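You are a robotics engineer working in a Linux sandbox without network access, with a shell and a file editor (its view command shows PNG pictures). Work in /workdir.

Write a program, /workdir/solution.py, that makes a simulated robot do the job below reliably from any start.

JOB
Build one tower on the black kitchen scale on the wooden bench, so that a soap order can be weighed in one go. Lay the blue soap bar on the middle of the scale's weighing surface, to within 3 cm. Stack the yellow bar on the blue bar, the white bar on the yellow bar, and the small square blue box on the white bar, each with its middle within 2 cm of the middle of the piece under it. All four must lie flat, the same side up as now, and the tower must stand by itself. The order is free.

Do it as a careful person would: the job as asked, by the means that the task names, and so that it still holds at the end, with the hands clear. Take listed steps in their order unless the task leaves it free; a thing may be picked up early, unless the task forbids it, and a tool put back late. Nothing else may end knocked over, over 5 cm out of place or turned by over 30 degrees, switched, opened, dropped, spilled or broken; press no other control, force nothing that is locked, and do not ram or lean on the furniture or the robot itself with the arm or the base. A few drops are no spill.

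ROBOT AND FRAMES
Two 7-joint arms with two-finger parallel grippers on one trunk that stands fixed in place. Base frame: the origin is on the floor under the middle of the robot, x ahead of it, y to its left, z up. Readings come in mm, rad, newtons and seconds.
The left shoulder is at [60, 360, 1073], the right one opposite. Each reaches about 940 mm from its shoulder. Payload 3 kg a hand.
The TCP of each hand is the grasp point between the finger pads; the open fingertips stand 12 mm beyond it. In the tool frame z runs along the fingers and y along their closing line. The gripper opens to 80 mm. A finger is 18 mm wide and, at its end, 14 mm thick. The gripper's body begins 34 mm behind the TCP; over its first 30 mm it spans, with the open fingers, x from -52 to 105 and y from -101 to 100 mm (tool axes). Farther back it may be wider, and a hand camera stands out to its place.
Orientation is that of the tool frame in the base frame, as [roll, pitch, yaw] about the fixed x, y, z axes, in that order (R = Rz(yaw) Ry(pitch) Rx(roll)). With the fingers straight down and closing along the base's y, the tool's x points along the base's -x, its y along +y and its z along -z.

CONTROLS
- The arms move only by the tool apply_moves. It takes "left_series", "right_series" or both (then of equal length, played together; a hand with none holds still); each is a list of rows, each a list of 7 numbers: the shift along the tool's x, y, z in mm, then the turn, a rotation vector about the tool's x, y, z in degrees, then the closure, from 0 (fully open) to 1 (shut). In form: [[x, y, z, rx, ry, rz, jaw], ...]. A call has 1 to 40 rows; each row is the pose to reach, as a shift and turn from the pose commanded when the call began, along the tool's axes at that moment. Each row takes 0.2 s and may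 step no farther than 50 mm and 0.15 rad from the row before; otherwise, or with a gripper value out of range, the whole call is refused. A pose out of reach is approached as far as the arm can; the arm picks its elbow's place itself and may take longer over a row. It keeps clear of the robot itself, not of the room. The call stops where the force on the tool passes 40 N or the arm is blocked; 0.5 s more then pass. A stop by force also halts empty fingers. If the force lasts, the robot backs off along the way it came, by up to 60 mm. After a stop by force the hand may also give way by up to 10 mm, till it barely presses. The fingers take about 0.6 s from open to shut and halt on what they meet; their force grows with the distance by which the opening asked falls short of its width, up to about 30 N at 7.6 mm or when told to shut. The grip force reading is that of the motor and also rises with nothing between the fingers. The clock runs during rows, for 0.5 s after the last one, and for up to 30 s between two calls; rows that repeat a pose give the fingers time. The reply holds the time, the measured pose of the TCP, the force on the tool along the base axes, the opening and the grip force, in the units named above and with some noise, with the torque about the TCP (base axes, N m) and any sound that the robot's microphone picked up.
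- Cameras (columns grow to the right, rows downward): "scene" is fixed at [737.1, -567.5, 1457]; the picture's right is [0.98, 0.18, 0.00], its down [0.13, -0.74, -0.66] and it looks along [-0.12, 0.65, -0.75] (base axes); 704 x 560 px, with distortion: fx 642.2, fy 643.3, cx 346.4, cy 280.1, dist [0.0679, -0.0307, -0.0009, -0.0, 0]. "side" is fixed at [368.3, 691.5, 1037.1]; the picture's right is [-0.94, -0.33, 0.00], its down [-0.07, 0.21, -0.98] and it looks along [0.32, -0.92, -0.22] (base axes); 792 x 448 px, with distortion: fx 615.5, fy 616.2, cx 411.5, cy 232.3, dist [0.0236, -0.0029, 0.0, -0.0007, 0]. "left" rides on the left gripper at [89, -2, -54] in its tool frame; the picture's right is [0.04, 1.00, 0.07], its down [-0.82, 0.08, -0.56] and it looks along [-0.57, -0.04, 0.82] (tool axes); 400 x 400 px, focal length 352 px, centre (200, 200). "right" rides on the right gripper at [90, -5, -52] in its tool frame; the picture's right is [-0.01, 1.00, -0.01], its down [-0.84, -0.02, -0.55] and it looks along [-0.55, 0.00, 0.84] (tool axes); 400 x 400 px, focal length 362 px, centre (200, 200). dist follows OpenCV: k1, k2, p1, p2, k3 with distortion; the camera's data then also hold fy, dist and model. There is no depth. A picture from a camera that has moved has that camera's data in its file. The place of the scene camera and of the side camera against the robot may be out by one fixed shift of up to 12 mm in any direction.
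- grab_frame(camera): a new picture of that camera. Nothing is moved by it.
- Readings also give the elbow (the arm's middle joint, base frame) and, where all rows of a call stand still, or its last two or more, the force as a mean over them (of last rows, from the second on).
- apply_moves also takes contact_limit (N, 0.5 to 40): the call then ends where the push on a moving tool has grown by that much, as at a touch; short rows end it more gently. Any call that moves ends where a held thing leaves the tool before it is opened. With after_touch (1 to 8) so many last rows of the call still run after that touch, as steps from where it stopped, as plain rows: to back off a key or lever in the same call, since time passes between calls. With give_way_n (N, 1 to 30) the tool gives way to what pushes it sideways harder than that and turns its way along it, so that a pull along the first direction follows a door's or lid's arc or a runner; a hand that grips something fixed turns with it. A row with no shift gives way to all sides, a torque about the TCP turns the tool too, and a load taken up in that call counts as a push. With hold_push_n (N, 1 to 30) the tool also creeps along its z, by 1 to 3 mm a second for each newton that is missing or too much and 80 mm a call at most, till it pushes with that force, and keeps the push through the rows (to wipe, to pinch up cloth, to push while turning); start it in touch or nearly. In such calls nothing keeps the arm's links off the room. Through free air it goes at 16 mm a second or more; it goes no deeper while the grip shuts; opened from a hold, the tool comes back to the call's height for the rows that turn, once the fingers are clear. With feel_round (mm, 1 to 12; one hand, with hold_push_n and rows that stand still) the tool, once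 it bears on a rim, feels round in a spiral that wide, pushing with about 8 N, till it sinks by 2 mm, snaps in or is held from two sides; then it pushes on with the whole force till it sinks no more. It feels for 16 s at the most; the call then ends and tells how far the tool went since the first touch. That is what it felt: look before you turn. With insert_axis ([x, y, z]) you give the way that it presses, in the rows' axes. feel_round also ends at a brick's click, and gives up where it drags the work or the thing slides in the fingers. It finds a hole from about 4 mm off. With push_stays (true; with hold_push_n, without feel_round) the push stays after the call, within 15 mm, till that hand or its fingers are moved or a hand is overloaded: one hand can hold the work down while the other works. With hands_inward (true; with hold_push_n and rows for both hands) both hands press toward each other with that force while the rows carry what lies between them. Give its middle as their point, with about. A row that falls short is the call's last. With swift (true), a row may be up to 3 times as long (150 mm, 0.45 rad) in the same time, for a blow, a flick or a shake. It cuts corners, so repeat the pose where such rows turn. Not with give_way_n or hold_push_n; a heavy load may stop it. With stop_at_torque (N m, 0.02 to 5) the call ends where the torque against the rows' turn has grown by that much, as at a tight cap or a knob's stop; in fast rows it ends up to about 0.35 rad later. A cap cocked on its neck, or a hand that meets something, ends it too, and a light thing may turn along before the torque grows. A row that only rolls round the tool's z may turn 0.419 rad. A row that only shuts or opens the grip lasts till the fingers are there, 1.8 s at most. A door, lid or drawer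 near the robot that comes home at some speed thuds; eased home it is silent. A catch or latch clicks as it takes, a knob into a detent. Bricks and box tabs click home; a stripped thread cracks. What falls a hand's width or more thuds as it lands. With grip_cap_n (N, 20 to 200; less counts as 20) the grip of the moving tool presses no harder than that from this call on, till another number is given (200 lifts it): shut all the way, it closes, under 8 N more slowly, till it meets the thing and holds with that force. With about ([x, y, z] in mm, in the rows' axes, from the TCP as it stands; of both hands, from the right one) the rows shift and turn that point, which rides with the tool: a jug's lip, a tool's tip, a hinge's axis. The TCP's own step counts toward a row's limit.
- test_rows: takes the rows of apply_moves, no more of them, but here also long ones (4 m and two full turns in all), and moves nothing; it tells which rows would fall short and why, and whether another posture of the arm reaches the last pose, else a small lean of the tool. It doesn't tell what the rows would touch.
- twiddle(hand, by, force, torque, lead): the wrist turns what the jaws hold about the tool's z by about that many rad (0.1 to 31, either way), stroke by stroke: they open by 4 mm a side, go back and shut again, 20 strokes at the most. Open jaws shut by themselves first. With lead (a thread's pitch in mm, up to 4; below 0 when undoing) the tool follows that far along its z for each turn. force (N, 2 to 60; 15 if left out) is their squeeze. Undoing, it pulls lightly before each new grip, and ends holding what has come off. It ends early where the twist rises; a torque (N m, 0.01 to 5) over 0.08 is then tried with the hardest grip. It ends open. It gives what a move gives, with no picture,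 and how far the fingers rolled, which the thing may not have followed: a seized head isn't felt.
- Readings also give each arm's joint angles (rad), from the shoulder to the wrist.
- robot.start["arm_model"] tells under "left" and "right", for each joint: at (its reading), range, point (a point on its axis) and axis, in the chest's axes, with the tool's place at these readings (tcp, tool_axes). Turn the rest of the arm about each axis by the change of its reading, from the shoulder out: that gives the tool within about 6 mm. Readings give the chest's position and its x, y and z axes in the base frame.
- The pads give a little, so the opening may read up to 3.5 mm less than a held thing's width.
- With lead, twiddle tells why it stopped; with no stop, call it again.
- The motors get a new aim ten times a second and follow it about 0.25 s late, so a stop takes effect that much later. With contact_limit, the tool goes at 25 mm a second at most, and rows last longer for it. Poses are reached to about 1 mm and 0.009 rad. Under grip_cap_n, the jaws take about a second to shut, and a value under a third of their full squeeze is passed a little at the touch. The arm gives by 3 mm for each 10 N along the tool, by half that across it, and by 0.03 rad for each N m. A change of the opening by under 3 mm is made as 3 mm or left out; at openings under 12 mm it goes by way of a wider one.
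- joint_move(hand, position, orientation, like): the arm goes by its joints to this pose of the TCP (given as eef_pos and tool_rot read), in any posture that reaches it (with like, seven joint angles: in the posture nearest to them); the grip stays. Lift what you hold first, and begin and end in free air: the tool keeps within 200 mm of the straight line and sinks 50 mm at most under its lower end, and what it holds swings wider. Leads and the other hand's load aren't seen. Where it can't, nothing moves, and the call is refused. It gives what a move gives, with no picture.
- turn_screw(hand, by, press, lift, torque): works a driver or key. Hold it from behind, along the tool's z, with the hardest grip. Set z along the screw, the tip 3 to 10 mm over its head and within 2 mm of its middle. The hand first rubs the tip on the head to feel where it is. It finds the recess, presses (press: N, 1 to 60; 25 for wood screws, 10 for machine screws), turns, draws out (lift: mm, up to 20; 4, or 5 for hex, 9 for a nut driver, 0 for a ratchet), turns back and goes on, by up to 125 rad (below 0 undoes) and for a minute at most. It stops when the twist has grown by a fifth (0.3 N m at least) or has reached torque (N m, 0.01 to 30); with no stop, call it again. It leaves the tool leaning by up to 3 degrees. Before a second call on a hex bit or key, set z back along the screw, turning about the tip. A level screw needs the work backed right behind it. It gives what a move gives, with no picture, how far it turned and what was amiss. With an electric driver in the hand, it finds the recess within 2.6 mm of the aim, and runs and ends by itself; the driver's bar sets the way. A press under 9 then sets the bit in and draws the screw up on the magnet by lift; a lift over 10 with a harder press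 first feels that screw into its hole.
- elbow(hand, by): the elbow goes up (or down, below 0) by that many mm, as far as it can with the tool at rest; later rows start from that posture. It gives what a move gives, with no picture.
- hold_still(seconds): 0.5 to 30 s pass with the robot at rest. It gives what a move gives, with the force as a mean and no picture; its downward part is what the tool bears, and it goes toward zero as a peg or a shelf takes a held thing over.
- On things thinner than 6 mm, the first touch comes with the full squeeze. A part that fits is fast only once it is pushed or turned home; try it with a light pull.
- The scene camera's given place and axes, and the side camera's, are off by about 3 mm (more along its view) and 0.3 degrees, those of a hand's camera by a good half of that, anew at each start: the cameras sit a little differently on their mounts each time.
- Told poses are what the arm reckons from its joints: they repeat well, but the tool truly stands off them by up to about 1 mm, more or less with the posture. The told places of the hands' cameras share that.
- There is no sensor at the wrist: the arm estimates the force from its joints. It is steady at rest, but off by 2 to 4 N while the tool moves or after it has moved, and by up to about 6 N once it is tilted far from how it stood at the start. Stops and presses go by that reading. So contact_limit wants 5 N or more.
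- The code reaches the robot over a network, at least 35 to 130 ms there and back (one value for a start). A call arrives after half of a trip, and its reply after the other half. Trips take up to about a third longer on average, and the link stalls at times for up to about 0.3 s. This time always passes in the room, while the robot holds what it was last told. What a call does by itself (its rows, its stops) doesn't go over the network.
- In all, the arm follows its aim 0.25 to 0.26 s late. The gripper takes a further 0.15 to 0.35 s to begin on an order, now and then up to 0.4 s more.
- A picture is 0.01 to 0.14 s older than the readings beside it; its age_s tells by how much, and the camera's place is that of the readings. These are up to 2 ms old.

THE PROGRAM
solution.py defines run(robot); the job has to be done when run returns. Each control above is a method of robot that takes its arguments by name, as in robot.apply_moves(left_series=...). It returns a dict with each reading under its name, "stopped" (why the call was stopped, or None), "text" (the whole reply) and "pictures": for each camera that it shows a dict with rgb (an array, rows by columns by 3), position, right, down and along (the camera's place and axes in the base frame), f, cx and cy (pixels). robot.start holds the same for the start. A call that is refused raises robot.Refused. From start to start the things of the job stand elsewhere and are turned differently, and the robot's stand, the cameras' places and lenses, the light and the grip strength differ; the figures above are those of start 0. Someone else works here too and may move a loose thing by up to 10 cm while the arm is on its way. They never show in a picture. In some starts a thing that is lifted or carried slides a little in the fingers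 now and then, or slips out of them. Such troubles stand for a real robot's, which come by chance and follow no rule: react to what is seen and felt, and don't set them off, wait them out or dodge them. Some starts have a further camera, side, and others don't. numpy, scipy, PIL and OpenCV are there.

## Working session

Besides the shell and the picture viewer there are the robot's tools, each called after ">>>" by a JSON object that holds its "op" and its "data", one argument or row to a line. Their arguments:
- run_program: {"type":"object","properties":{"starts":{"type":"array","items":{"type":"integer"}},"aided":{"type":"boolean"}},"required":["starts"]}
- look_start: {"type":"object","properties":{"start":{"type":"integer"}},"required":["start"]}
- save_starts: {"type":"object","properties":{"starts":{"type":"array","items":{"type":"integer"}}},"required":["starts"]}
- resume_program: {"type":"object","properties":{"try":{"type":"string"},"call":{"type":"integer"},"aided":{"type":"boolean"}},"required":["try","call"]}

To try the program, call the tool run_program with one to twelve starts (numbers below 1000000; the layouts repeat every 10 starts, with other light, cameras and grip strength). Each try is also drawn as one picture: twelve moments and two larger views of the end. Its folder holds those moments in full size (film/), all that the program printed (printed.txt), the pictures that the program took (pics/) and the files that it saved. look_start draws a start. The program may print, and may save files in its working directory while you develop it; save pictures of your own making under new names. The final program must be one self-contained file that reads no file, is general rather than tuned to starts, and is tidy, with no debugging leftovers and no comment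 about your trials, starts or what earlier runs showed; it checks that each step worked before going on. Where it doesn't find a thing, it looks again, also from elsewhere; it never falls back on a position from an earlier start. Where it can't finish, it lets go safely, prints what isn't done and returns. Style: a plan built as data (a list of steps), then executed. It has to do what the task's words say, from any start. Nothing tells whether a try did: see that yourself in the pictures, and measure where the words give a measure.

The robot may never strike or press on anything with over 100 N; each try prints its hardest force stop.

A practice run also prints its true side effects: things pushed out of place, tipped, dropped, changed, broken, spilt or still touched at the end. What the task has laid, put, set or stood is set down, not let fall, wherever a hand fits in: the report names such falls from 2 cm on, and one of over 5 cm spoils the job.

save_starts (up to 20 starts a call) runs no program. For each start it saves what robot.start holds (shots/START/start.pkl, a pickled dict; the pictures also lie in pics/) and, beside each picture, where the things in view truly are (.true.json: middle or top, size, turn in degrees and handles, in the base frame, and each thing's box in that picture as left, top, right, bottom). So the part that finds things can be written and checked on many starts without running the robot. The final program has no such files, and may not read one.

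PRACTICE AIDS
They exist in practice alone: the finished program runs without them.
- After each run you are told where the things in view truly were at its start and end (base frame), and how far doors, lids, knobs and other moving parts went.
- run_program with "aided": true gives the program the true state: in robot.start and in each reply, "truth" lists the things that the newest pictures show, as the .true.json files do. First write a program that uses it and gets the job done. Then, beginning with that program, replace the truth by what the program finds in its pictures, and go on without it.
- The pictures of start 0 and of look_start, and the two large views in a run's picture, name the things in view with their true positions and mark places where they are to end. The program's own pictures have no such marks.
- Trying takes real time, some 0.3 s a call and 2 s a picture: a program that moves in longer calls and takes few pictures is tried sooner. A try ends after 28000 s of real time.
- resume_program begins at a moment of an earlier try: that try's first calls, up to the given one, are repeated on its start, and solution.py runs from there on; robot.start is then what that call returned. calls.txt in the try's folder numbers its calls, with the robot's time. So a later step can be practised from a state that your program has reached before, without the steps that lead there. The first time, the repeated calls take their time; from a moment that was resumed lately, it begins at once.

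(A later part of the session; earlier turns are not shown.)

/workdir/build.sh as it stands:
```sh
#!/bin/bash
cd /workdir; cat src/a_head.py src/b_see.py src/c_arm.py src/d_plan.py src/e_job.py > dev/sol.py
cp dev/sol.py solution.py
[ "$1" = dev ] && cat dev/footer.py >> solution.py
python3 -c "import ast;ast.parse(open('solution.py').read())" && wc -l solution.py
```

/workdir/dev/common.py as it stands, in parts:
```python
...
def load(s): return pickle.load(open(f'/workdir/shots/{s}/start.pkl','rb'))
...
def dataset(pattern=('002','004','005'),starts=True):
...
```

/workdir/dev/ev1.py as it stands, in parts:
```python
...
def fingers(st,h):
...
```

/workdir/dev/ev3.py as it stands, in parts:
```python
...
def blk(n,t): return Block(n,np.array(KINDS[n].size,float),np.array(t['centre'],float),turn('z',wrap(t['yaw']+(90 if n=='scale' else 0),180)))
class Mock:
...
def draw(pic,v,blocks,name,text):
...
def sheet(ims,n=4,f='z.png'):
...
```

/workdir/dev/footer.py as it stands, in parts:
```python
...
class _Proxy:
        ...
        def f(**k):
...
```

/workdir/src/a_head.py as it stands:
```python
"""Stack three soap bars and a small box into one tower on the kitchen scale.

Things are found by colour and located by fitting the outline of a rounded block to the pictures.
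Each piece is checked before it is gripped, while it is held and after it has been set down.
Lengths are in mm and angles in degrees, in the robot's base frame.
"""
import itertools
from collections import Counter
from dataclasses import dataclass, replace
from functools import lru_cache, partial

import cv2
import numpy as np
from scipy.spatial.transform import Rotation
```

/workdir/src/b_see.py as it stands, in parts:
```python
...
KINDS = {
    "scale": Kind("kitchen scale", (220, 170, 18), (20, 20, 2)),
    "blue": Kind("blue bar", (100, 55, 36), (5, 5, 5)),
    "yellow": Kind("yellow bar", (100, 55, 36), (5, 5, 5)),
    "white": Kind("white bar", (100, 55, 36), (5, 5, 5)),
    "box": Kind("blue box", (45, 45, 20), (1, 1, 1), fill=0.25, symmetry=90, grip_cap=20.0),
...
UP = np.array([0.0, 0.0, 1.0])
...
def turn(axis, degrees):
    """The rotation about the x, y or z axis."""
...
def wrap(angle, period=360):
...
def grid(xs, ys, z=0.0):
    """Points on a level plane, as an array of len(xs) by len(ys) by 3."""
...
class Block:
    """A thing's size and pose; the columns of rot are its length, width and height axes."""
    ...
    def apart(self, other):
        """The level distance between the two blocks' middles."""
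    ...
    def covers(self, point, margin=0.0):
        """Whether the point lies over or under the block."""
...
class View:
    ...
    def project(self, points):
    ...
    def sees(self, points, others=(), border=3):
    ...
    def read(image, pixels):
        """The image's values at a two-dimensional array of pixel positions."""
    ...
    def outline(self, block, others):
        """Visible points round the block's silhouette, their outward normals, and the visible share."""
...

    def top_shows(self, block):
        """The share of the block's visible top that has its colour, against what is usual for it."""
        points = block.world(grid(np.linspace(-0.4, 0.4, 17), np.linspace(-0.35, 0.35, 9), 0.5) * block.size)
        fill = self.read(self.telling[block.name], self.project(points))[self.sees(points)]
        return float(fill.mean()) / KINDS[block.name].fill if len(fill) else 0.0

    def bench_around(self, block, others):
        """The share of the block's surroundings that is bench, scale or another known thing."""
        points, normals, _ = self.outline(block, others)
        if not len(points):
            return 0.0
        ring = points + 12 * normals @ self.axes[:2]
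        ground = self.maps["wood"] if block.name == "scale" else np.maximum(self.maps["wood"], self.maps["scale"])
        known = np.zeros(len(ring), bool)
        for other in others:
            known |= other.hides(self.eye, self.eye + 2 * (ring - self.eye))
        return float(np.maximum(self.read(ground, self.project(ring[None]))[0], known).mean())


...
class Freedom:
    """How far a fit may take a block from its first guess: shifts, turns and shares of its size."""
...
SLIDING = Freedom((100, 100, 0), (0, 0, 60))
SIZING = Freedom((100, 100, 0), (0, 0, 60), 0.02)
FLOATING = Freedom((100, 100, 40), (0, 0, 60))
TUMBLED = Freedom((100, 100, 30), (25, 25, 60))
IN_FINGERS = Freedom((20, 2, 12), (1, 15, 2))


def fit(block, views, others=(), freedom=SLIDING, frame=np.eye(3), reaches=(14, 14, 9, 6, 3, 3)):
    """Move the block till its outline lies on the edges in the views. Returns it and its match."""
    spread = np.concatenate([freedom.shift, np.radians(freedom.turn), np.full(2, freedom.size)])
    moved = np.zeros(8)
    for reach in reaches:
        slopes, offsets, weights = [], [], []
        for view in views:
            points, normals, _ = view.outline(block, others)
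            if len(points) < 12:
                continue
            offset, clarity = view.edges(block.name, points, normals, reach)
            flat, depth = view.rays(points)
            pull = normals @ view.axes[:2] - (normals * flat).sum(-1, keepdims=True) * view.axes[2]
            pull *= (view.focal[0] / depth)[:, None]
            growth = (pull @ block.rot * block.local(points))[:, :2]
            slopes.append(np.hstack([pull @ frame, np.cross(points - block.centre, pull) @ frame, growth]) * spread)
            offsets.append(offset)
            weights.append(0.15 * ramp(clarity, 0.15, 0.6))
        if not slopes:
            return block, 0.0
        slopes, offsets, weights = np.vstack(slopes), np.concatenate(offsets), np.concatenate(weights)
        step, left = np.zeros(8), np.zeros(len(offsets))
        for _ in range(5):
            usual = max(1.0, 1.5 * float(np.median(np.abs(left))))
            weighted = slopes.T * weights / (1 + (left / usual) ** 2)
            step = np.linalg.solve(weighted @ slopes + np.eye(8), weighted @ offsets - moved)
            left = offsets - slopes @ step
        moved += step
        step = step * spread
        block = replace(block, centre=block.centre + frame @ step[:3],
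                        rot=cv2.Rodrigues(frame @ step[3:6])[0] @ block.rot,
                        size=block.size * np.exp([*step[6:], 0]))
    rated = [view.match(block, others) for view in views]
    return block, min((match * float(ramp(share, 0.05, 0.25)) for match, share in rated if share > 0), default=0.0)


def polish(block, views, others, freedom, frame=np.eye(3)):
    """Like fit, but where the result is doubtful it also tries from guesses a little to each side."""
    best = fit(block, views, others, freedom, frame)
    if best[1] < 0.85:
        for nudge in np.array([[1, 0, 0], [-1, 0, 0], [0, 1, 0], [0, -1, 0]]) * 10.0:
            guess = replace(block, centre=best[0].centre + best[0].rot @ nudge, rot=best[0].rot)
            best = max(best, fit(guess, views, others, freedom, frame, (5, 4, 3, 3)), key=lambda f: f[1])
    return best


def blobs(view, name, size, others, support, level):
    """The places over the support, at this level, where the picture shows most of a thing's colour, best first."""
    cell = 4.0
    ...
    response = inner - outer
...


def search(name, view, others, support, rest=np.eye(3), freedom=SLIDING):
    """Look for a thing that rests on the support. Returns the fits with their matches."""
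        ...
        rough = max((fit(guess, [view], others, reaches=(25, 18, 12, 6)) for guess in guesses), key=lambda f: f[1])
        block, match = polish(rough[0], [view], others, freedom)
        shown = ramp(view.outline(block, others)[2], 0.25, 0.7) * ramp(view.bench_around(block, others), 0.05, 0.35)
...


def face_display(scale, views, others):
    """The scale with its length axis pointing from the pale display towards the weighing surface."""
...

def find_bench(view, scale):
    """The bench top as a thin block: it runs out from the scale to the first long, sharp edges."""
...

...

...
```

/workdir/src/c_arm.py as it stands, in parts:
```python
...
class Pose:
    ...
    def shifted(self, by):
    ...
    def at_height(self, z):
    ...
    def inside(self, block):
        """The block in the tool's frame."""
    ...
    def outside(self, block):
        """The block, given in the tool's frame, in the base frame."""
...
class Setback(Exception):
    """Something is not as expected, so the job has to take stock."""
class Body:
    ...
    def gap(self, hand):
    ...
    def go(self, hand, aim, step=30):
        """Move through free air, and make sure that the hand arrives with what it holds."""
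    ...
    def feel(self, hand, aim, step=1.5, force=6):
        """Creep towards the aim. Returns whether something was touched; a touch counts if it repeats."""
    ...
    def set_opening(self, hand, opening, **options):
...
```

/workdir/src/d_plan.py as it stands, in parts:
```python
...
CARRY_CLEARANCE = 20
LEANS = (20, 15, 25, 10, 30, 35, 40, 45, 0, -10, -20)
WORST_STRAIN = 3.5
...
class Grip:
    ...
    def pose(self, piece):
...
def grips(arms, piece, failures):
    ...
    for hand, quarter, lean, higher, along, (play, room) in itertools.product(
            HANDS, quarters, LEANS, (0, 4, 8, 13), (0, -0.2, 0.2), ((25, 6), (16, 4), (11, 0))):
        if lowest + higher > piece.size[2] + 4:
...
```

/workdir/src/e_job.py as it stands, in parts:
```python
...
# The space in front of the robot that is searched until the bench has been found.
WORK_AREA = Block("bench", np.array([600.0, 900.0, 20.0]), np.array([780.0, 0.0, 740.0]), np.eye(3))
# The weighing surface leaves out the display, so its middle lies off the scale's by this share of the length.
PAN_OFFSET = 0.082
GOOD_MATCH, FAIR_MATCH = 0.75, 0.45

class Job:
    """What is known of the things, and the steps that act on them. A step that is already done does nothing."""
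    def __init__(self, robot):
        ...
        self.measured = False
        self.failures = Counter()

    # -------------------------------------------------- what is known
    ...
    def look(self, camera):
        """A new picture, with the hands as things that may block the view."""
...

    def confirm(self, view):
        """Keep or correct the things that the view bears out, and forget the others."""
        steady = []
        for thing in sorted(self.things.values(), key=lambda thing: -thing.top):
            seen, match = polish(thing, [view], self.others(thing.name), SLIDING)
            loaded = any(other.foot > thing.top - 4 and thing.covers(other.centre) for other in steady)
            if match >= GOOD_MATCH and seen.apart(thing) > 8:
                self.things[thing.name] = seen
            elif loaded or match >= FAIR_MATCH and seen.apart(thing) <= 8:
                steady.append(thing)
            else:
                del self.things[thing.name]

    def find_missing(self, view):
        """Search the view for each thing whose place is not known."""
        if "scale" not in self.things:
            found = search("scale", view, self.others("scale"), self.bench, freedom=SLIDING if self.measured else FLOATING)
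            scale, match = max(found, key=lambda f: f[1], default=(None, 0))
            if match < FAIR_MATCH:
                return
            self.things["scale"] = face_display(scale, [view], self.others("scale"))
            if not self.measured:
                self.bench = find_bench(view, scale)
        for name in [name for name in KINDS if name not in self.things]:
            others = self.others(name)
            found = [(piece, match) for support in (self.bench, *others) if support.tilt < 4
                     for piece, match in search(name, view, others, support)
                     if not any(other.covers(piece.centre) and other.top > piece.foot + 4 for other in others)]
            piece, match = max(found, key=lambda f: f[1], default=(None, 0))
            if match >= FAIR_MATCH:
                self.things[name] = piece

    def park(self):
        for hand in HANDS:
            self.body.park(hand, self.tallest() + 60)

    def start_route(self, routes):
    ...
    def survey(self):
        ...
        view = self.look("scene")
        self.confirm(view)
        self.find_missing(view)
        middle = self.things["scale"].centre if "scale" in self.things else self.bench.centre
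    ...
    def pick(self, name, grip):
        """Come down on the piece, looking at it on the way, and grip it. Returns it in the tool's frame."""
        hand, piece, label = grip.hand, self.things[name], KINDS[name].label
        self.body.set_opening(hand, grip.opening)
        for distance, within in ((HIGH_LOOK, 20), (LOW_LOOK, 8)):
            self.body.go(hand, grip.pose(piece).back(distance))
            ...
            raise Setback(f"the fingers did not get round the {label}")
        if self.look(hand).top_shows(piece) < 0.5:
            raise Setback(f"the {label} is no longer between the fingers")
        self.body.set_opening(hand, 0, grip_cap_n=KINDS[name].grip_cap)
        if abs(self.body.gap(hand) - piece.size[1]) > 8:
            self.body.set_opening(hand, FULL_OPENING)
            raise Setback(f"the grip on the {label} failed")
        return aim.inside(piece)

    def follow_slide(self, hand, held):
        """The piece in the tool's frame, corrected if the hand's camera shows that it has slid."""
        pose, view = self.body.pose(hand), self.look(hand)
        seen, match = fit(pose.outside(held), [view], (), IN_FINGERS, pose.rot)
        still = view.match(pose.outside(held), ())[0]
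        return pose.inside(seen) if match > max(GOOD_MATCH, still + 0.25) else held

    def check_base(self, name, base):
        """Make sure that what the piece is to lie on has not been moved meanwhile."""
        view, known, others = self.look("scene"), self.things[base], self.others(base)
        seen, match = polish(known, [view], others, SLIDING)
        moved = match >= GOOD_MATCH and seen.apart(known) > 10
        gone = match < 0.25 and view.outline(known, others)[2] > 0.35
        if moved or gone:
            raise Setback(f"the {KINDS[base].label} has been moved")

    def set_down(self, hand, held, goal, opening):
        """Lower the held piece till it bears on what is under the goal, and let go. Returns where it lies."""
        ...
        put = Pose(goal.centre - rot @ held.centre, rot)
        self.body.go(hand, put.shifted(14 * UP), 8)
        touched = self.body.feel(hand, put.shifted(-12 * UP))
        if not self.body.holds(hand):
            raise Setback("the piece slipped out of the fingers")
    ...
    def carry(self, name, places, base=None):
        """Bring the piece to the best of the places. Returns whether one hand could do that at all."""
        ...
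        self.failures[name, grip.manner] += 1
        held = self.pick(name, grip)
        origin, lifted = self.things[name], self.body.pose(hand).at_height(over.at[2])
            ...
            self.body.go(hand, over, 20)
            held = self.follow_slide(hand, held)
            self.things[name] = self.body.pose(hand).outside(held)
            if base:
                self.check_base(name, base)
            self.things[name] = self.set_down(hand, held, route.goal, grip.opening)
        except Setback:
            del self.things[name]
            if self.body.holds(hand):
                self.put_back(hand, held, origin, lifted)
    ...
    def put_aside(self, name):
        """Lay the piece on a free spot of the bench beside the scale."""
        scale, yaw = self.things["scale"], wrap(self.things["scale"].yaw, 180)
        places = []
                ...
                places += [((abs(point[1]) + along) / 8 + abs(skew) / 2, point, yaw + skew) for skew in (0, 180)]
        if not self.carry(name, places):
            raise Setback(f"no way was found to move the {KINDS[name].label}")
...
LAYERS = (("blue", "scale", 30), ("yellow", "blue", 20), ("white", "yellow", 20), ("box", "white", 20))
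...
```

View /workdir/dev/z.png

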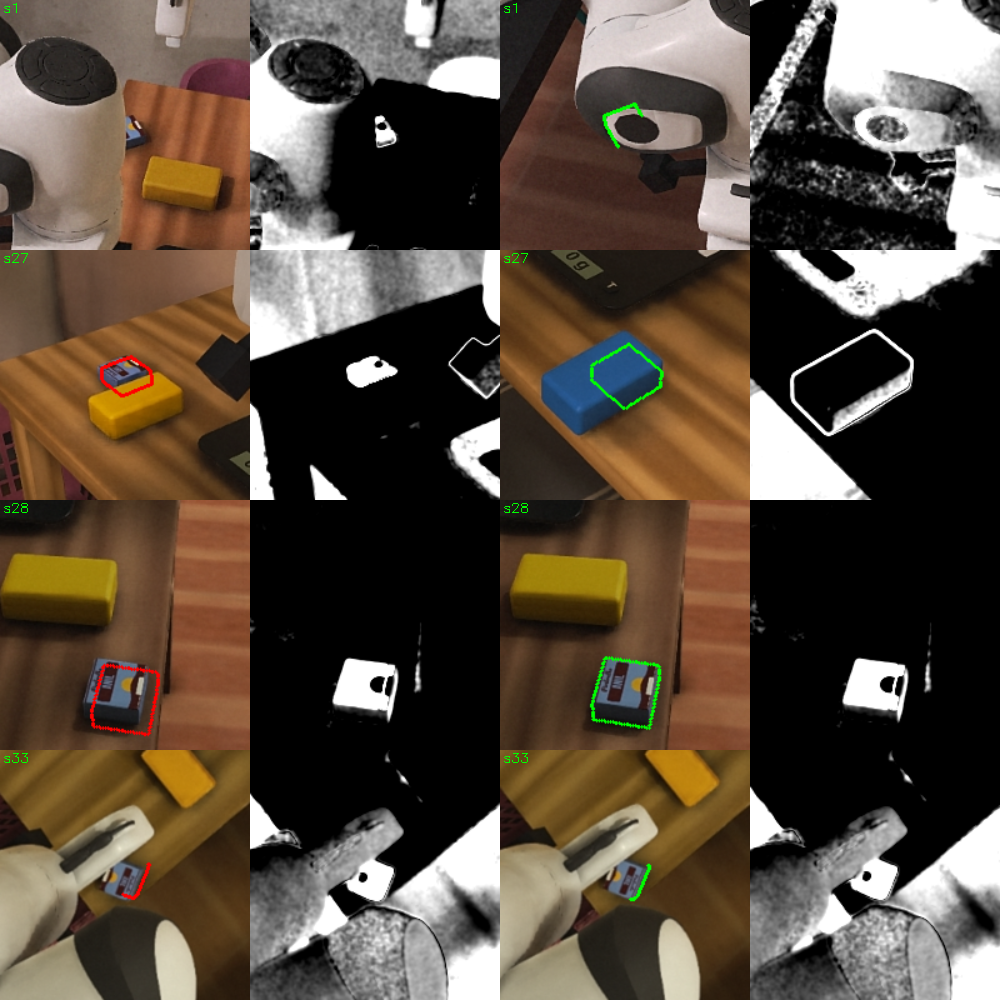

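```bash
cd /workdir && python3 - <<'E'
s=open('src/b_see.py').read()
a=s.index('def find_bench')
s=s[:a]+'''def find_bench(view, scale, area):
    """The part of the bench top that lies in the area: it ends at the first long, sharp edge behind the scale."""
    middle = np.array([*scale.centre[:2], scale.foot])

    def edge(rot):
        out = np.arange(np.abs(rot[:, 0] @ scale.rot) @ scale.size / 2 + 40, 400, 2.0)
        points = middle + grid(out, np.linspace(-280, 280, 50)) @ rot.T
        colours = view.read(view.colour, view.project(points))
        colours[..., 2] = 0.4 * np.log(colours[..., 2] + 12)
        change = np.linalg.norm(colours[4:] - colours[:-4], axis=-1)
        seen = view.sees(points[2:-2])
        strength = np.array([np.percentile(c[s], 35) if s.sum() > 15 else 0.0 for c, s in zip(change, seen)])
        if strength.max() < 0.09:
            return 0.0, out[-1]
        first = int(np.argmax(strength >= 0.09))
        peak = first + int(np.argmax(strength[first:first + 4]))
        return strength[peak], out[peak + 2]

    rot = max((turn("z", yaw) for yaw in sorted(range(-12, 13), key=abs)), key=lambda rot: edge(rot)[0])
    far, near = edge(rot)[1], middle[0] - area.centre[0] + area.size[0] / 2
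    size = np.array([far + near, *area.size[1:]])
    return Block("bench", size, middle + rot @ [(far - near) / 2, 0, -size[2] / 2], rot)
'''
open('src/b_see.py','w').write(s)

s=open('src/d_plan.py').read()
s=s.replace("0, -10, -20)","0, -10, -20, -30)").replace("(0, -0.2, 0.2),","(0, -0.18, 0.18, -0.33, 0.33),")
open('src/d_plan.py','w').write(s)

s=open('src/e_job.py').read()
s=s.replace("np.array([600.0, 900.0, 20.0]), np.array([780.0, 0.0, 740.0])","np.array([600.0, 900.0, 20.0]), np.array([780.0, 0.0, 740.0])")
s=s.replace("find_bench(view, scale)","find_bench(view, scale, WORK_AREA)")
s=s.replace("GOOD_MATCH, FAIR_MATCH = 0.75, 0.45","GOOD_MATCH, FOUND_MATCH, FAIR_MATCH = 0.75, 0.55, 0.4")
s=s.replace("        self.failures = Counter()\n","        self.failures, self.mistaken = Counter(), []\n")
a=s.index("    def confirm("); b=s.index("    def park(self)")
s=s[:a]+'''    def confirm(self, view):
        """Keep or correct the things that the view bears out or cannot show, and forget the others."""
        steady = []
        for thing in sorted(self.things.values(), key=lambda thing: -thing.top):
            others = self.others(thing.name)
            seen, match = polish(thing, [view], others, SLIDING)
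            hidden = view.outline(thing, others)[2] < 0.25
            loaded = any(other.foot > thing.top - 4 and thing.covers(other.centre) for other in steady)
            if match >= GOOD_MATCH and seen.apart(thing) > 8:
                self.things[thing.name] = seen
            elif hidden or loaded or match >= FAIR_MATCH and seen.apart(thing) <= 8:
                steady.append(thing)
            else:
                del self.things[thing.name]

    def find_missing(self, view, mistaken=()):
        """Search the view for each thing whose place is not known, leaving out finds that proved mistaken."""
        if "scale" not in self.things:
            found = search("scale", view, self.others("scale"), self.bench, SLIDING if self.measured else FLOATING)
            scale, match = max(found, key=lambda f: f[1], default=(None, 0))
            if match < FAIR_MATCH:
                return
            self.things["scale"] = face_display(scale, [view], self.others("scale"))
            if not self.measured:
                self.bench = find_bench(view, scale, WORK_AREA)
        for name in [name for name in KINDS if name not in self.things]:
            others, best = self.others(name), 0.0
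            for support in (self.bench, *others):
                for piece, match in search(name, view, others, support):
                    buried = any(other.covers(piece.centre) and other.top > piece.foot + 4 for other in others)
                    wrong = any(other.name == name and other.apart(piece) < 15 for other in mistaken)
                    rating = match * (1.0 if support is self.bench else 0.85)
                    if match >= FOUND_MATCH and rating > best and not buried and not wrong:
                        self.things[name], best = piece, rating

'''+s[b:]
s=s.replace('''        self.confirm(view)
        self.find_missing(view)''','''        self.confirm(view)
        self.find_missing(view, self.mistaken)''')
s=s.replace('''        if match >= FAIR_MATCH:
            self.things[name] = piece
        if match < FAIR_MATCH or piece.apart(known) > within:''','''        self.things[name] = piece
        if match < FOUND_MATCH:
            self.mistaken.append(self.things.pop(name))
            self.find_missing(view)
        if match < FOUND_MATCH or piece.apart(known) > within:''')
s=s.replace("self.mistaken.append(self.things.pop(name))","del self.things[name]\n            self.mistaken.append(known)")
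a=s.index("        scale, yaw = self.things[\"scale\"], wrap("); b=s.index("        if not self.carry(name, places):")
s=s[:a]+'''        view, scale, places = self.look("scene"), self.things["scale"], []
        yaw = wrap(scale.yaw, 180)
        for along, across in itertools.product((-120, -70, -20), (-260, -210, -160, 160, 210, 260)):
            point = scale.centre + turn("z", yaw) @ [along, across, -scale.size[2] / 2]
            patch = point + grid(np.arange(-65, 66, 5), np.arange(-55, 56, 5)) @ turn("z", yaw).T
            if view.read(view.maps["wood"], view.project(patch)).mean() > 0.85:
                cost = (abs(point[1]) + along) / 8
                places += [(cost, point, yaw), (cost + 20, point, yaw + 180)]
'''+s[b:]
open('src/e_job.py','w').write(s)
s=open('src/b_see.py').read()
s=s.replace("def search(name, view, others, support, rest=np.eye(3), freedom=SLIDING):","def search(name, view, others, support, freedom=SLIDING, rest=np.eye(3)):")
open('src/b_see.py','w').write(s)
E
./build.sh dev; cd dev; cat > ev5.py <<'E'
from ev3 import *
res={}; bad=[]; J={}
def note(k,val,score=None,im=None):
    res.setdefault(k,[]).append(val)
    if im is not None: bad.append((score,im))
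for d in dataset(starts=False):
    if d['run'] not in J:
        m=Mock(load(0)); J[d['run']]=Job(m)
    j=J[d['run']]; j.robot.pic=d['pic']; j.body.state=d['state']; B={n:blk(n,d['W'][n]) for n in KINDS}; j.things=dict(B); sc=B['scale']
    j.bench=Block('bench',np.array([500.,900,20]),np.array([*sc.centre[:2],sc.foot-10]),sc.rot); j.measured=True
    v=j.look(d['cam']); txt=d['run'][4:]+' '+d['tag']
    if d['tag']=='park':
        s,q=polish(sc,[v],j.others('scale'),FLOATING); j.scene_shift=sc.centre-s.centre; continue
    n,kind=d['tag'].split(); t=B[n]
    if kind=='done':
        for k,b in B.items():
            s,q=polish(b,[v],j.others(k),SLIDING); sh=v.outline(b,j.others(k))[2]
            note(('done',k,b.foot>sc.foot+5),[q,s.apart(b),sh],q-s.apart(b)/20,draw(d['pic'],v,[(b,(0,0,255)),(s,(0,255,0))],k,txt+' '+k))
    elif kind=='over' and d['cam']=='scene':
        k=dict((a,b) for a,b,_ in LAYERS)[n]; b=B[k]; s,q=polish(b,[v],j.others(k),SLIDING); sh=v.outline(b,j.others(k))[2]
        note(('base',k),[q,s.apart(b),sh])
        if (q>=.75 and s.apart(b)>10) or (q<.25 and sh>.35): print('false alarm',txt,q,s.apart(b),sh)
    elif kind in('high','low','placed'):
        s,q=polish(replace(t,centre=t.centre+[4,-4,0]),[v],j.others(n),SIZING)
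        note((kind,n),[q,s.apart(t),abs(wrap(s.yaw-t.yaw,90))],q-s.apart(t)/20,draw(d['pic'],v,[(t,(0,0,255)),(s,(0,255,0))],n,txt))
    elif kind=='down': note((kind,n),[v.top_shows(t)])
    elif kind=='over':
        p=j.body.pose(d['cam']); s,q=fit(t,[v],(),IN_FINGERS,p.rot); st=v.match(t,())[0]
        note(('held',n),[q,st,q-st,s.apart(t)])
for k,r in sorted(res.items()): r=np.array(r); print(k,len(r),'min',r.min(0),'med',np.median(r,0),'max',r.max(0))
bad.sort(key=lambda w:w[0]); sheet([w[1] for w in bad[:12]],3)
E
python3 ev5.py
```

```text
1113 solution.py
false alarm start8 blue over 0.7532467532467533 14.326766911526422 0.65
('base', 'blue') 12 min [0.74 0.62 0.19] med [1.   4.71 0.43] max [ 1.   10.47  0.58]
('base', 'scale') 13 min [0.68 1.02 0.62] med [0.85 3.1  0.78] max [ 0.99 14.33  0.82]
('base', 'white') 12 min [0.88 0.9  0.28] med [0.98 3.13 0.56] max [1.   7.08 1.  ]
('base', 'yellow') 12 min [0.67 0.23 0.18] med [1.   4.04 0.45] max [1.   7.   0.62]
('done', 'blue', np.True_) 48 min [0.73 0.3  0.43] med [1.   3.9  0.57] max [1.   6.41 1.  ]
('done', 'box', np.False_) 37 min [0.73 0.57 1.  ] med [0.93 2.38 1.  ] max [ 0.99 10.82  1.  ]
('done', 'box', np.True_) 11 min [0.84 1.31 1.  ] med [0.96 3.02 1.  ] max [0.99 4.34 1.  ]
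('done', 'scale', np.False_) 48 min [0.73 0.03 0.79] med [0.87 0.72 0.85] max [1.   4.74 1.  ]
('done', 'white', np.False_) 25 min [0.72 1.15 0.83] med [1.   3.72 1.  ] max [1.   9.82 1.  ]
('done', 'white', np.True_) 23 min [0.58 0.52 0.86] med [0.99 2.79 1.  ] max [1.   5.61 1.  ]
('done', 'yellow', np.False_) 13 min [0.81 0.67 1.  ] med [1.   2.24 1.  ] max [ 1.   10.14  1.  ]
('done', 'yellow', np.True_) 35 min [0.79 0.55 0.44] med [1.   3.47 0.57] max [1.   6.66 1.  ]
('down', 'blue') 13 min [1.63] med [1.67] max [1.67]
('down', 'box') 12 min [1.96] med [2.52] max [2.78]
('down', 'white') 13 min [0.94] med [1.67] max [1.67]
('down', 'yellow') 15 min [0.23] med [1.67] max [1.67]
('held', 'blue') 13 min [0.69 0.31 0.02 1.12] med [1.   0.6  0.35 2.18] max [1.   0.98 0.69 2.74]
('held', 'box') 12 min [ 0.38  0.04 -0.02  1.43] med [0.96 0.54 0.32 4.11] max [1.   0.98 0.84 7.79]
('held', 'white') 12 min [0.91 0.3  0.   0.28] med [1.   0.71 0.27 1.85] max [1.   1.   0.68 2.73]
('held', 'yellow') 12 min [1.   0.08 0.   0.62] med [1.   0.66 0.34 1.62] max [1.   1.   0.92 3.36]
('high', 'blue') 13 min [1.   0.47 0.  ] med [1.   1.83 0.14] max [1.   3.21 0.48]
('high', 'box') 12 min [0.91 0.27 0.01] med [0.99 1.91 0.29] max [1.   3.46 0.63]
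('high', 'white') 13 min [1.   0.48 0.  ] med [1.   1.5  0.22] max [1.   3.91 0.57]
('high', 'yellow') 15 min [0.99 0.38 0.01] med [1.   2.45 0.21] max [1.   4.27 0.64]
('low', 'blue') 15 min [0.98 0.48 0.03] med [1.   1.6  0.26] max [1.   5.87 0.51]
('low', 'box') 14 min [0.42 0.95 0.02] med [0.97 2.19 0.34] max [1.   8.69 5.21]
('low', 'white') 13 min [0.79 0.4  0.01] med [1.   1.17 0.25] max [1.   3.49 0.49]
('low', 'yellow') 18 min [0.97 0.76 0.01] med [1.   1.71 0.37] max [ 1.   27.15  0.97]
('placed', 'blue') 13 min [1.   0.8  0.02] med [1.   2.01 0.22] max [1.   3.41 0.62]
('placed', 'box') 11 min [0.77 0.8  0.31] med [0.98 2.08 0.39] max [1.   3.61 0.82]
('placed', 'white') 12 min [1.   0.28 0.04] med [1.   1.54 0.18] max [1.   3.33 0.52]
('placed', 'yellow') 12 min [1.   1.07 0.03] med [1.   1.8  0.25] max [1.   3.72 0.57]
```

View /workdir/dev/z.png

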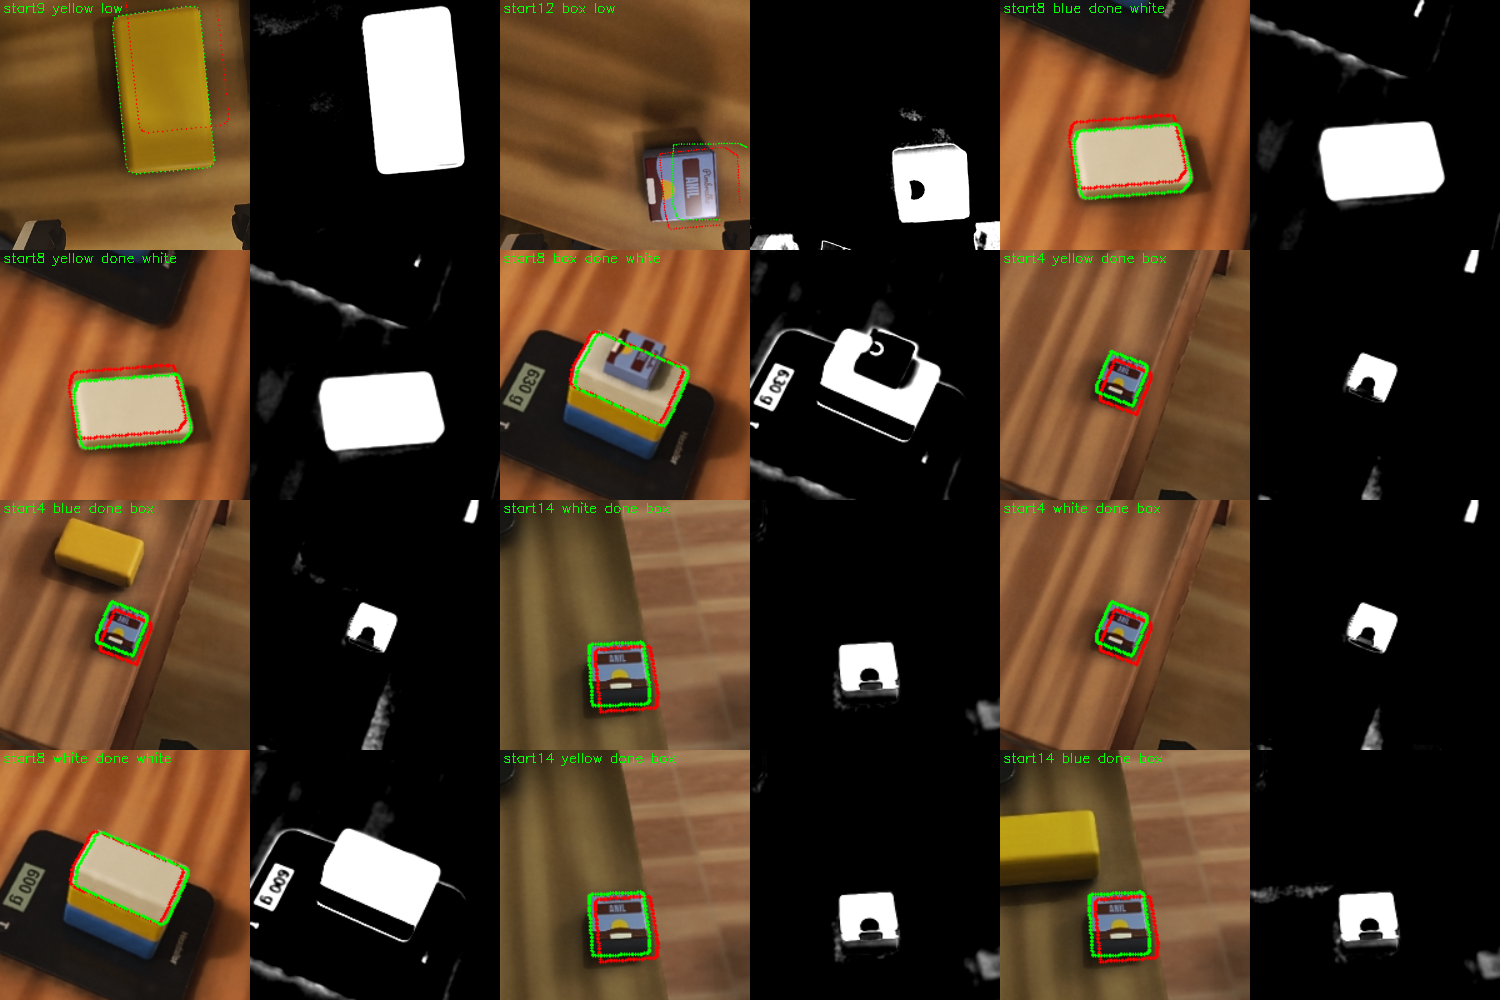

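```bash
cd /workdir && python3 - <<'E'
s=open('src/b_see.py').read()
s=s.replace('''IN_FINGERS = Freedom((20, 2, 12), (1, 15, 2))
''','''IN_FINGERS = Freedom((20, 2, 12), (1, 15, 2))
GOOD_MATCH, FOUND_MATCH, FAIR_MATCH = 0.75, 0.55, 0.4
''')
s=s.replace('''def blobs(''','''def recognise(block, view, others):
    """The block itself if the view bears it out or cannot show it, a copy if it has moved a little, else None."""
    near, staying = fit(block, [view], others, reaches=(9, 6, 3, 3))
    staying *= near.apart(block) < 12
    if staying >= 0.9 or view.outline(block, others)[2] < 0.25:
        return block
    moved, match = polish(block, [view], others, SLIDING)
    if moved.apart(block) >= 12 and match >= max(GOOD_MATCH, staying + 0.15):
        return moved
    return block if staying >= FAIR_MATCH else None


def blobs(''')
open('src/b_see.py','w').write(s)

s=open('src/e_job.py').read()
s=s.replace("GOOD_MATCH, FOUND_MATCH, FAIR_MATCH = 0.75, 0.55, 0.4\n","")
a=s.index("    def confirm("); b=s.index("    def find_missing(")
s=s[:a]+'''    def confirm(self, view):
        """Keep or correct the things that the view shows or that bear an unmoved one, and forget the others."""
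        steady = []
        for thing in sorted(self.things.values(), key=lambda thing: -thing.top):
            seen = recognise(thing, view, self.others(thing.name))
            if not seen and any(other.foot > thing.top - 4 and thing.covers(other.centre) for other in steady):
                seen = thing
            if seen is thing:
                steady.append(thing)
            elif seen:
                self.things[thing.name] = seen
            else:
                del self.things[thing.name]

'''+s[b:]
a=s.index("        if self.look(hand).top_shows"); b=s.index("    def set_down(")
s=s[:a]+'''        self.body.set_opening(hand, 0, grip_cap_n=KINDS[name].grip_cap)
        view = self.look(hand)
        seen, match = fit(piece, [view], (), IN_FINGERS, aim.rot)
        astray = view.top_shows(piece) < 0.5 if match < GOOD_MATCH else seen.apart(piece) > 12
        if astray or abs(self.body.gap(hand) - piece.size[1]) > 8:
            self.body.set_opening(hand, grip.opening)
            raise Setback(f"the grip on the {label} failed")
        return aim.inside(piece), aim.inside(seen)

    def follow_slide(self, hand, held, first_seen):
        """The piece in the tool's frame, corrected by how far the hand's camera shows it to have slid."""
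        pose = self.body.pose(hand)
        seen, match = fit(pose.outside(first_seen), [self.look(hand)], (), IN_FINGERS, pose.rot)
        seen = pose.inside(seen)
        shift, swing = seen.centre - first_seen.centre, seen.rot @ first_seen.rot.T
        if match < GOOD_MATCH or np.linalg.norm(shift) < 3 and abs(np.degrees(swing[0, 2])) < 5:
            return held
        return replace(held, centre=held.centre + shift, rot=swing @ held.rot)

'''+s[b:]
s=s.replace('''        """Come down on the piece, looking at it on the way, and grip it. Returns it in the tool's frame."""''','''        """Come down on the piece, looking at it on the way, and grip it.

        Returns the piece in the tool's frame, as it was located and as the camera sees it in the fingers.
        """''')
s=s.replace("held = self.pick(name, grip)","held, first_seen = self.pick(name, grip)").replace("self.follow_slide(hand, held)","self.follow_slide(hand, held, first_seen)")
s=s.replace('''            if base:
                self.check_base(name, base)
''','''            if base and recognise(self.things[base], self.look("scene"), self.others(base)) is not self.things[base]:
                raise Setback(f"the {KINDS[base].label} has been moved")
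''')
open('src/e_job.py','w').write(s)

s=open('dev/ev5.py').read()
a=s.index("    if kind=='done':"); b=s.index("for k,r in sorted")
s=s[:a]+'''    if kind=='done':
        for k,b in B.items():
            if recognise(b,v,j.others(k)) is not b: print('done',txt,k)
            if k==n:
              for dv in([25,0,0],[0,25,0],[-70,0,0]):
                bb=replace(b,centre=b.centre+dv); r=recognise(bb,v,j.others(k)); note(('detect',k,str(dv)),[r is not bb])
    elif kind=='over' and d['cam']=='scene':
        k=dict((a,b) for a,b,_ in LAYERS)[n]; b=B[k]
        if recognise(b,v,j.others(k)) is not b: print('base',txt,k)
    elif kind=='down':
        p=j.body.pose(d['cam']); s,q=fit(t,[v],(),IN_FINGERS,p.rot); note((kind,n),[v.top_shows(t),q,s.apart(t)])
        if v.top_shows(t)<1 or q<.7 or s.apart(t)>7: bad.append((0,draw(d['pic'],v,[(t,(0,0,255)),(s,(0,255,0))],n,txt)))
    elif kind=='lift':
        p=j.body.pose(d['cam']); s,q=fit(t,[v],(),IN_FINGERS,p.rot); ref=p.inside(s)
    elif kind in('over','set'):
        p=j.body.pose(d['cam']); s,q=fit(p.outside(ref),[v],(),IN_FINGERS,p.rot); h=p.inside(s); sw=np.degrees((h.rot@ref.rot.T)[0,2])
        note(('held',n),[q,np.linalg.norm(h.centre-ref.centre),abs(sw)])
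        if q<.7 or abs(sw)>5 or np.linalg.norm(h.centre-ref.centre)>3: bad.append((1,draw(d['pic'],v,[(p.outside(ref),(0,0,255)),(s,(0,255,0))],n,txt+f' {q:.2f} {sw:.0f}')))
'''+s[b:].replace("'med',np.median(r,0)","'mean',np.mean(r,0)")
open('dev/ev5.py','w').write(s)
E
./build.sh dev; cd dev; python3 ev5.py
```

```text
1122 solution.py
done start8 box done white
('detect', 'blue', '[-70, 0, 0]') 13 min [ True] mean [1.] max [ True]
('detect', 'blue', '[0, 25, 0]') 13 min [False] mean [0.69] max [ True]
('detect', 'blue', '[25, 0, 0]') 13 min [False] mean [0.15] max [ True]
('detect', 'box', '[-70, 0, 0]') 11 min [ True] mean [1.] max [ True]
('detect', 'box', '[0, 25, 0]') 11 min [ True] mean [1.] max [ True]
('detect', 'box', '[25, 0, 0]') 11 min [ True] mean [1.] max [ True]
('detect', 'white', '[-70, 0, 0]') 12 min [ True] mean [1.] max [ True]
('detect', 'white', '[0, 25, 0]') 12 min [ True] mean [1.] max [ True]
('detect', 'white', '[25, 0, 0]') 12 min [False] mean [0.75] max [ True]
('detect', 'yellow', '[-70, 0, 0]') 12 min [ True] mean [1.] max [ True]
('detect', 'yellow', '[0, 25, 0]') 12 min [ True] mean [1.] max [ True]
('detect', 'yellow', '[25, 0, 0]') 12 min [False] mean [0.33] max [ True]
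('down', 'blue') 13 min [1.63 0.67 0.65] mean [1.66 0.93 2.48] max [1.67 1.   3.8 ]
('down', 'box') 12 min [1.96 0.82 0.9 ] mean [2.43 0.96 3.13] max [ 2.78  1.   10.56]
('down', 'white') 13 min [0.94 0.74 0.08] mean [1.57 0.88 1.63] max [1.67 1.   3.08]
('down', 'yellow') 15 min [0.23 0.07 0.61] mean [1.56 0.94 1.95] max [1.67 1.   3.88]
('held', 'blue') 26 min [0.69 0.38 0.02] mean [0.97 1.82 3.13] max [ 1.    5.81 10.59]
('held', 'box') 23 min [0.   0.3  0.13] mean [0.8  6.57 5.53] max [ 1.   24.23 16.91]
('held', 'white') 24 min [0.94 0.25 0.04] mean [0.99 0.63 0.4 ] max [1.   0.95 0.8 ]
('held', 'yellow') 24 min [1.   0.16 0.02] mean [1.   0.86 0.6 ] max [1.   2.06 1.73]
```

View /workdir/dev/z.png

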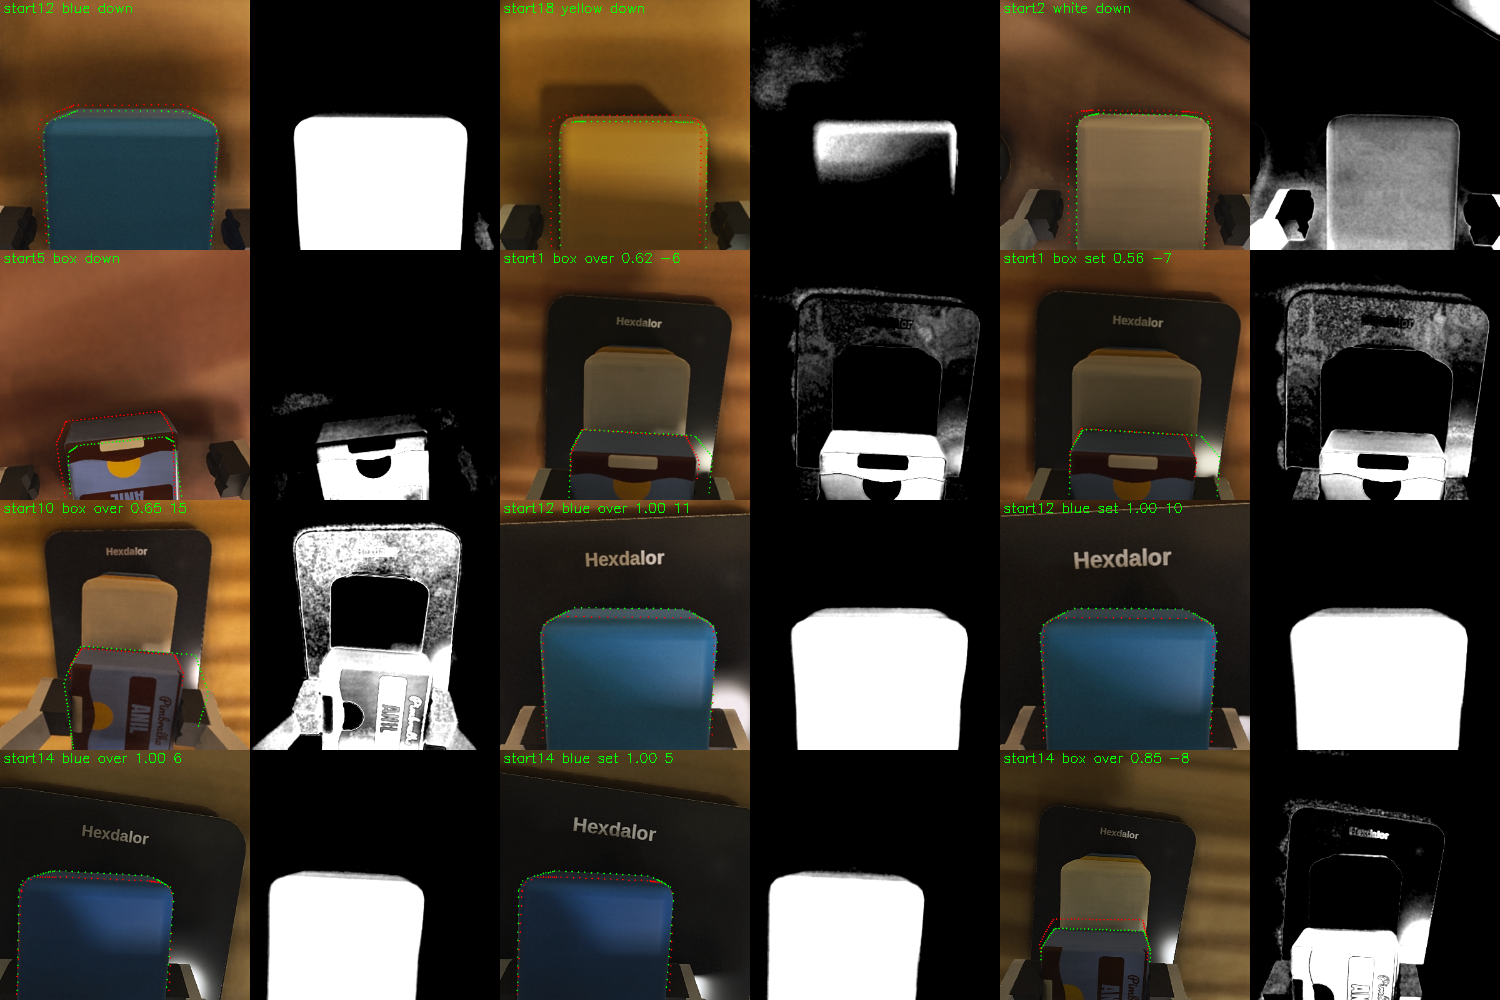

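```bash
cd /workdir && python3 - <<'E'
s=open('src/b_see.py').read()
s=s.replace('''IN_FINGERS = Freedom((20, 2, 12), (1, 15, 2))
''','')
a=s.index("    def top_shows("); b=s.index("    def bench_around(")
s=s[:a]+s[b:]
s=s.replace("freedom=SLIDING, frame=np.eye(3), reaches","freedom=SLIDING, reaches").replace("pull @ frame, np.cross(points - block.centre, pull) @ frame,","pull, np.cross(points - block.centre, pull),")
s=s.replace('''        block = replace(block, centre=block.centre + frame @ step[:3],
                        rot=cv2.Rodrigues(frame @ step[3:6])[0] @ block.rot,
''','''        block = replace(block, centre=block.centre + step[:3], rot=cv2.Rodrigues(step[3:6])[0] @ block.rot,
''')
s=s.replace("freedom, frame=np.eye(3)):","freedom):").replace("others, freedom, frame)","others, freedom)").replace("freedom, frame, (5","freedom, (5")
s=s.replace("    moved, match = polish(block, [view], others, SLIDING)\n","    moved, match = fit(block, [view], others, reaches=(35, 30, 20, 12, 6, 3))\n")
open('src/b_see.py','w').write(s)

s=open('src/e_job.py').read()
a=s.index("        view = self.look(hand)\n        seen, match = fit(piece"); b=s.index("    def set_down(")
s=s[:a]+'''        if abs(self.body.gap(hand) - piece.size[1]) > 8:
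            self.body.set_opening(hand, grip.opening)
            raise Setback(f"the grip on the {label} failed")
        return aim.inside(piece)

'''+s[b:]
s=s.replace('''        """Come down on the piece, looking at it on the way, and grip it.

        Returns the piece in the tool's frame, as it was located and as the camera sees it in the fingers.
        """''','''        """Come down on the piece, looking at it on the way, and grip it. Returns it in the tool's frame."""''')
s=s.replace("held, first_seen = self.pick","held = self.pick").replace("            held = self.follow_slide(hand, held, first_seen)\n","")
s=s.replace('''        self.body.go(hand, put.shifted(14 * UP), 8)
        touched = self.body.feel(hand, put.shifted(-12 * UP))
''','''        self.body.go(hand, put.at_height(self.body.pose(hand).at[2]))
        touched = self.body.feel(hand, put.shifted(7 * UP), step=3) or self.body.feel(hand, put.shifted(-12 * UP))
''')
open('src/e_job.py','w').write(s)
s=open('dev/ev5.py').read()
a=s.index("    elif kind=='down':"); b=s.index("for k,r in sorted")
s=s[:a]+s[b:s.index('bad.sort')]
open('dev/ev5.py','w').write(s)
E
./build.sh dev; cd dev; python3 ev5.py
```

```text
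1097 solution.py
done start8 box done white
('detect', 'blue', '[-70, 0, 0]') 13 min [ True] mean [1.] max [ True]
('detect', 'blue', '[0, 25, 0]') 13 min [ True] mean [1.] max [ True]
('detect', 'blue', '[25, 0, 0]') 13 min [False] mean [0.92] max [ True]
('detect', 'box', '[-70, 0, 0]') 11 min [ True] mean [1.] max [ True]
('detect', 'box', '[0, 25, 0]') 11 min [ True] mean [1.] max [ True]
('detect', 'box', '[25, 0, 0]') 11 min [ True] mean [1.] max [ True]
('detect', 'white', '[-70, 0, 0]') 12 min [ True] mean [1.] max [ True]
('detect', 'white', '[0, 25, 0]') 12 min [ True] mean [1.] max [ True]
('detect', 'white', '[25, 0, 0]') 12 min [ True] mean [1.] max [ True]
('detect', 'yellow', '[-70, 0, 0]') 12 min [ True] mean [1.] max [ True]
('detect', 'yellow', '[0, 25, 0]') 12 min [ True] mean [1.] max [ True]
('detect', 'yellow', '[25, 0, 0]') 12 min [False] mean [0.92] max [ True]
```

>>> {"op": "run_program", "data": {
  "starts": [100]
}}

```text
start 100: the program ran to its end; ended at 195 s after 116 calls; force stops 0; side effects: none; picture: runs/007_start100/film.png
truly, at the start (base frame, mm): laundry soap bar middle [729.0, -247.0, 768.0], turned -176.0 degrees; kitchen scale pan top [808.0, -29.0, 768.0], turned -86.0 degrees; laundry soap bar middle [629.0, 121.0, 768.0], turned -176.0 degrees; laundry soap bar middle [853.0, -227.0, 768.0], turned -146.0 degrees; laundry blue box middle [641.0, 218.0, 760.0], turned -149.0 degrees; kitchen scale tare button middle [708.0, -91.0, 769.0], slid to -0.0 (shut 0.0, open 2.0); kitchen scale middle [790.0, -30.0, 759.0], turned -86.0 degrees
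truly, at the end (base frame, mm): laundry soap bar middle [809.0, -30.0, 786.0], turned -176.0 degrees; kitchen scale pan top [808.0, -29.0, 768.0], turned -86.0 degrees; laundry soap bar middle [809.0, -29.0, 822.0], turned -176.0 degrees; laundry soap bar middle [806.0, -31.0, 858.0], turned -176.0 degrees; laundry blue box middle [806.0, -31.0, 886.0], turned -176.0 degrees
truly, parts that move: kitchen scale tare button slides from 0 (shut) to 2 (open) mm: -0 at the start, -0 to -0 on the way, -0 at the end; laundry light switch turns from -8 (shut) to 8 (open) degrees: 8 at the start, 8 to 8 on the way, 8 at the end
Setback: the yellow bar is not where it was expected.
The blue bar lies 2 mm from its place on the kitchen scale.
The yellow bar lies 1 mm from its place on the blue bar.
The white bar lies 2 mm from its place on the yellow bar.
The blue box lies 1 mm from its place on the white bar.
cpu 6 calls 117
```

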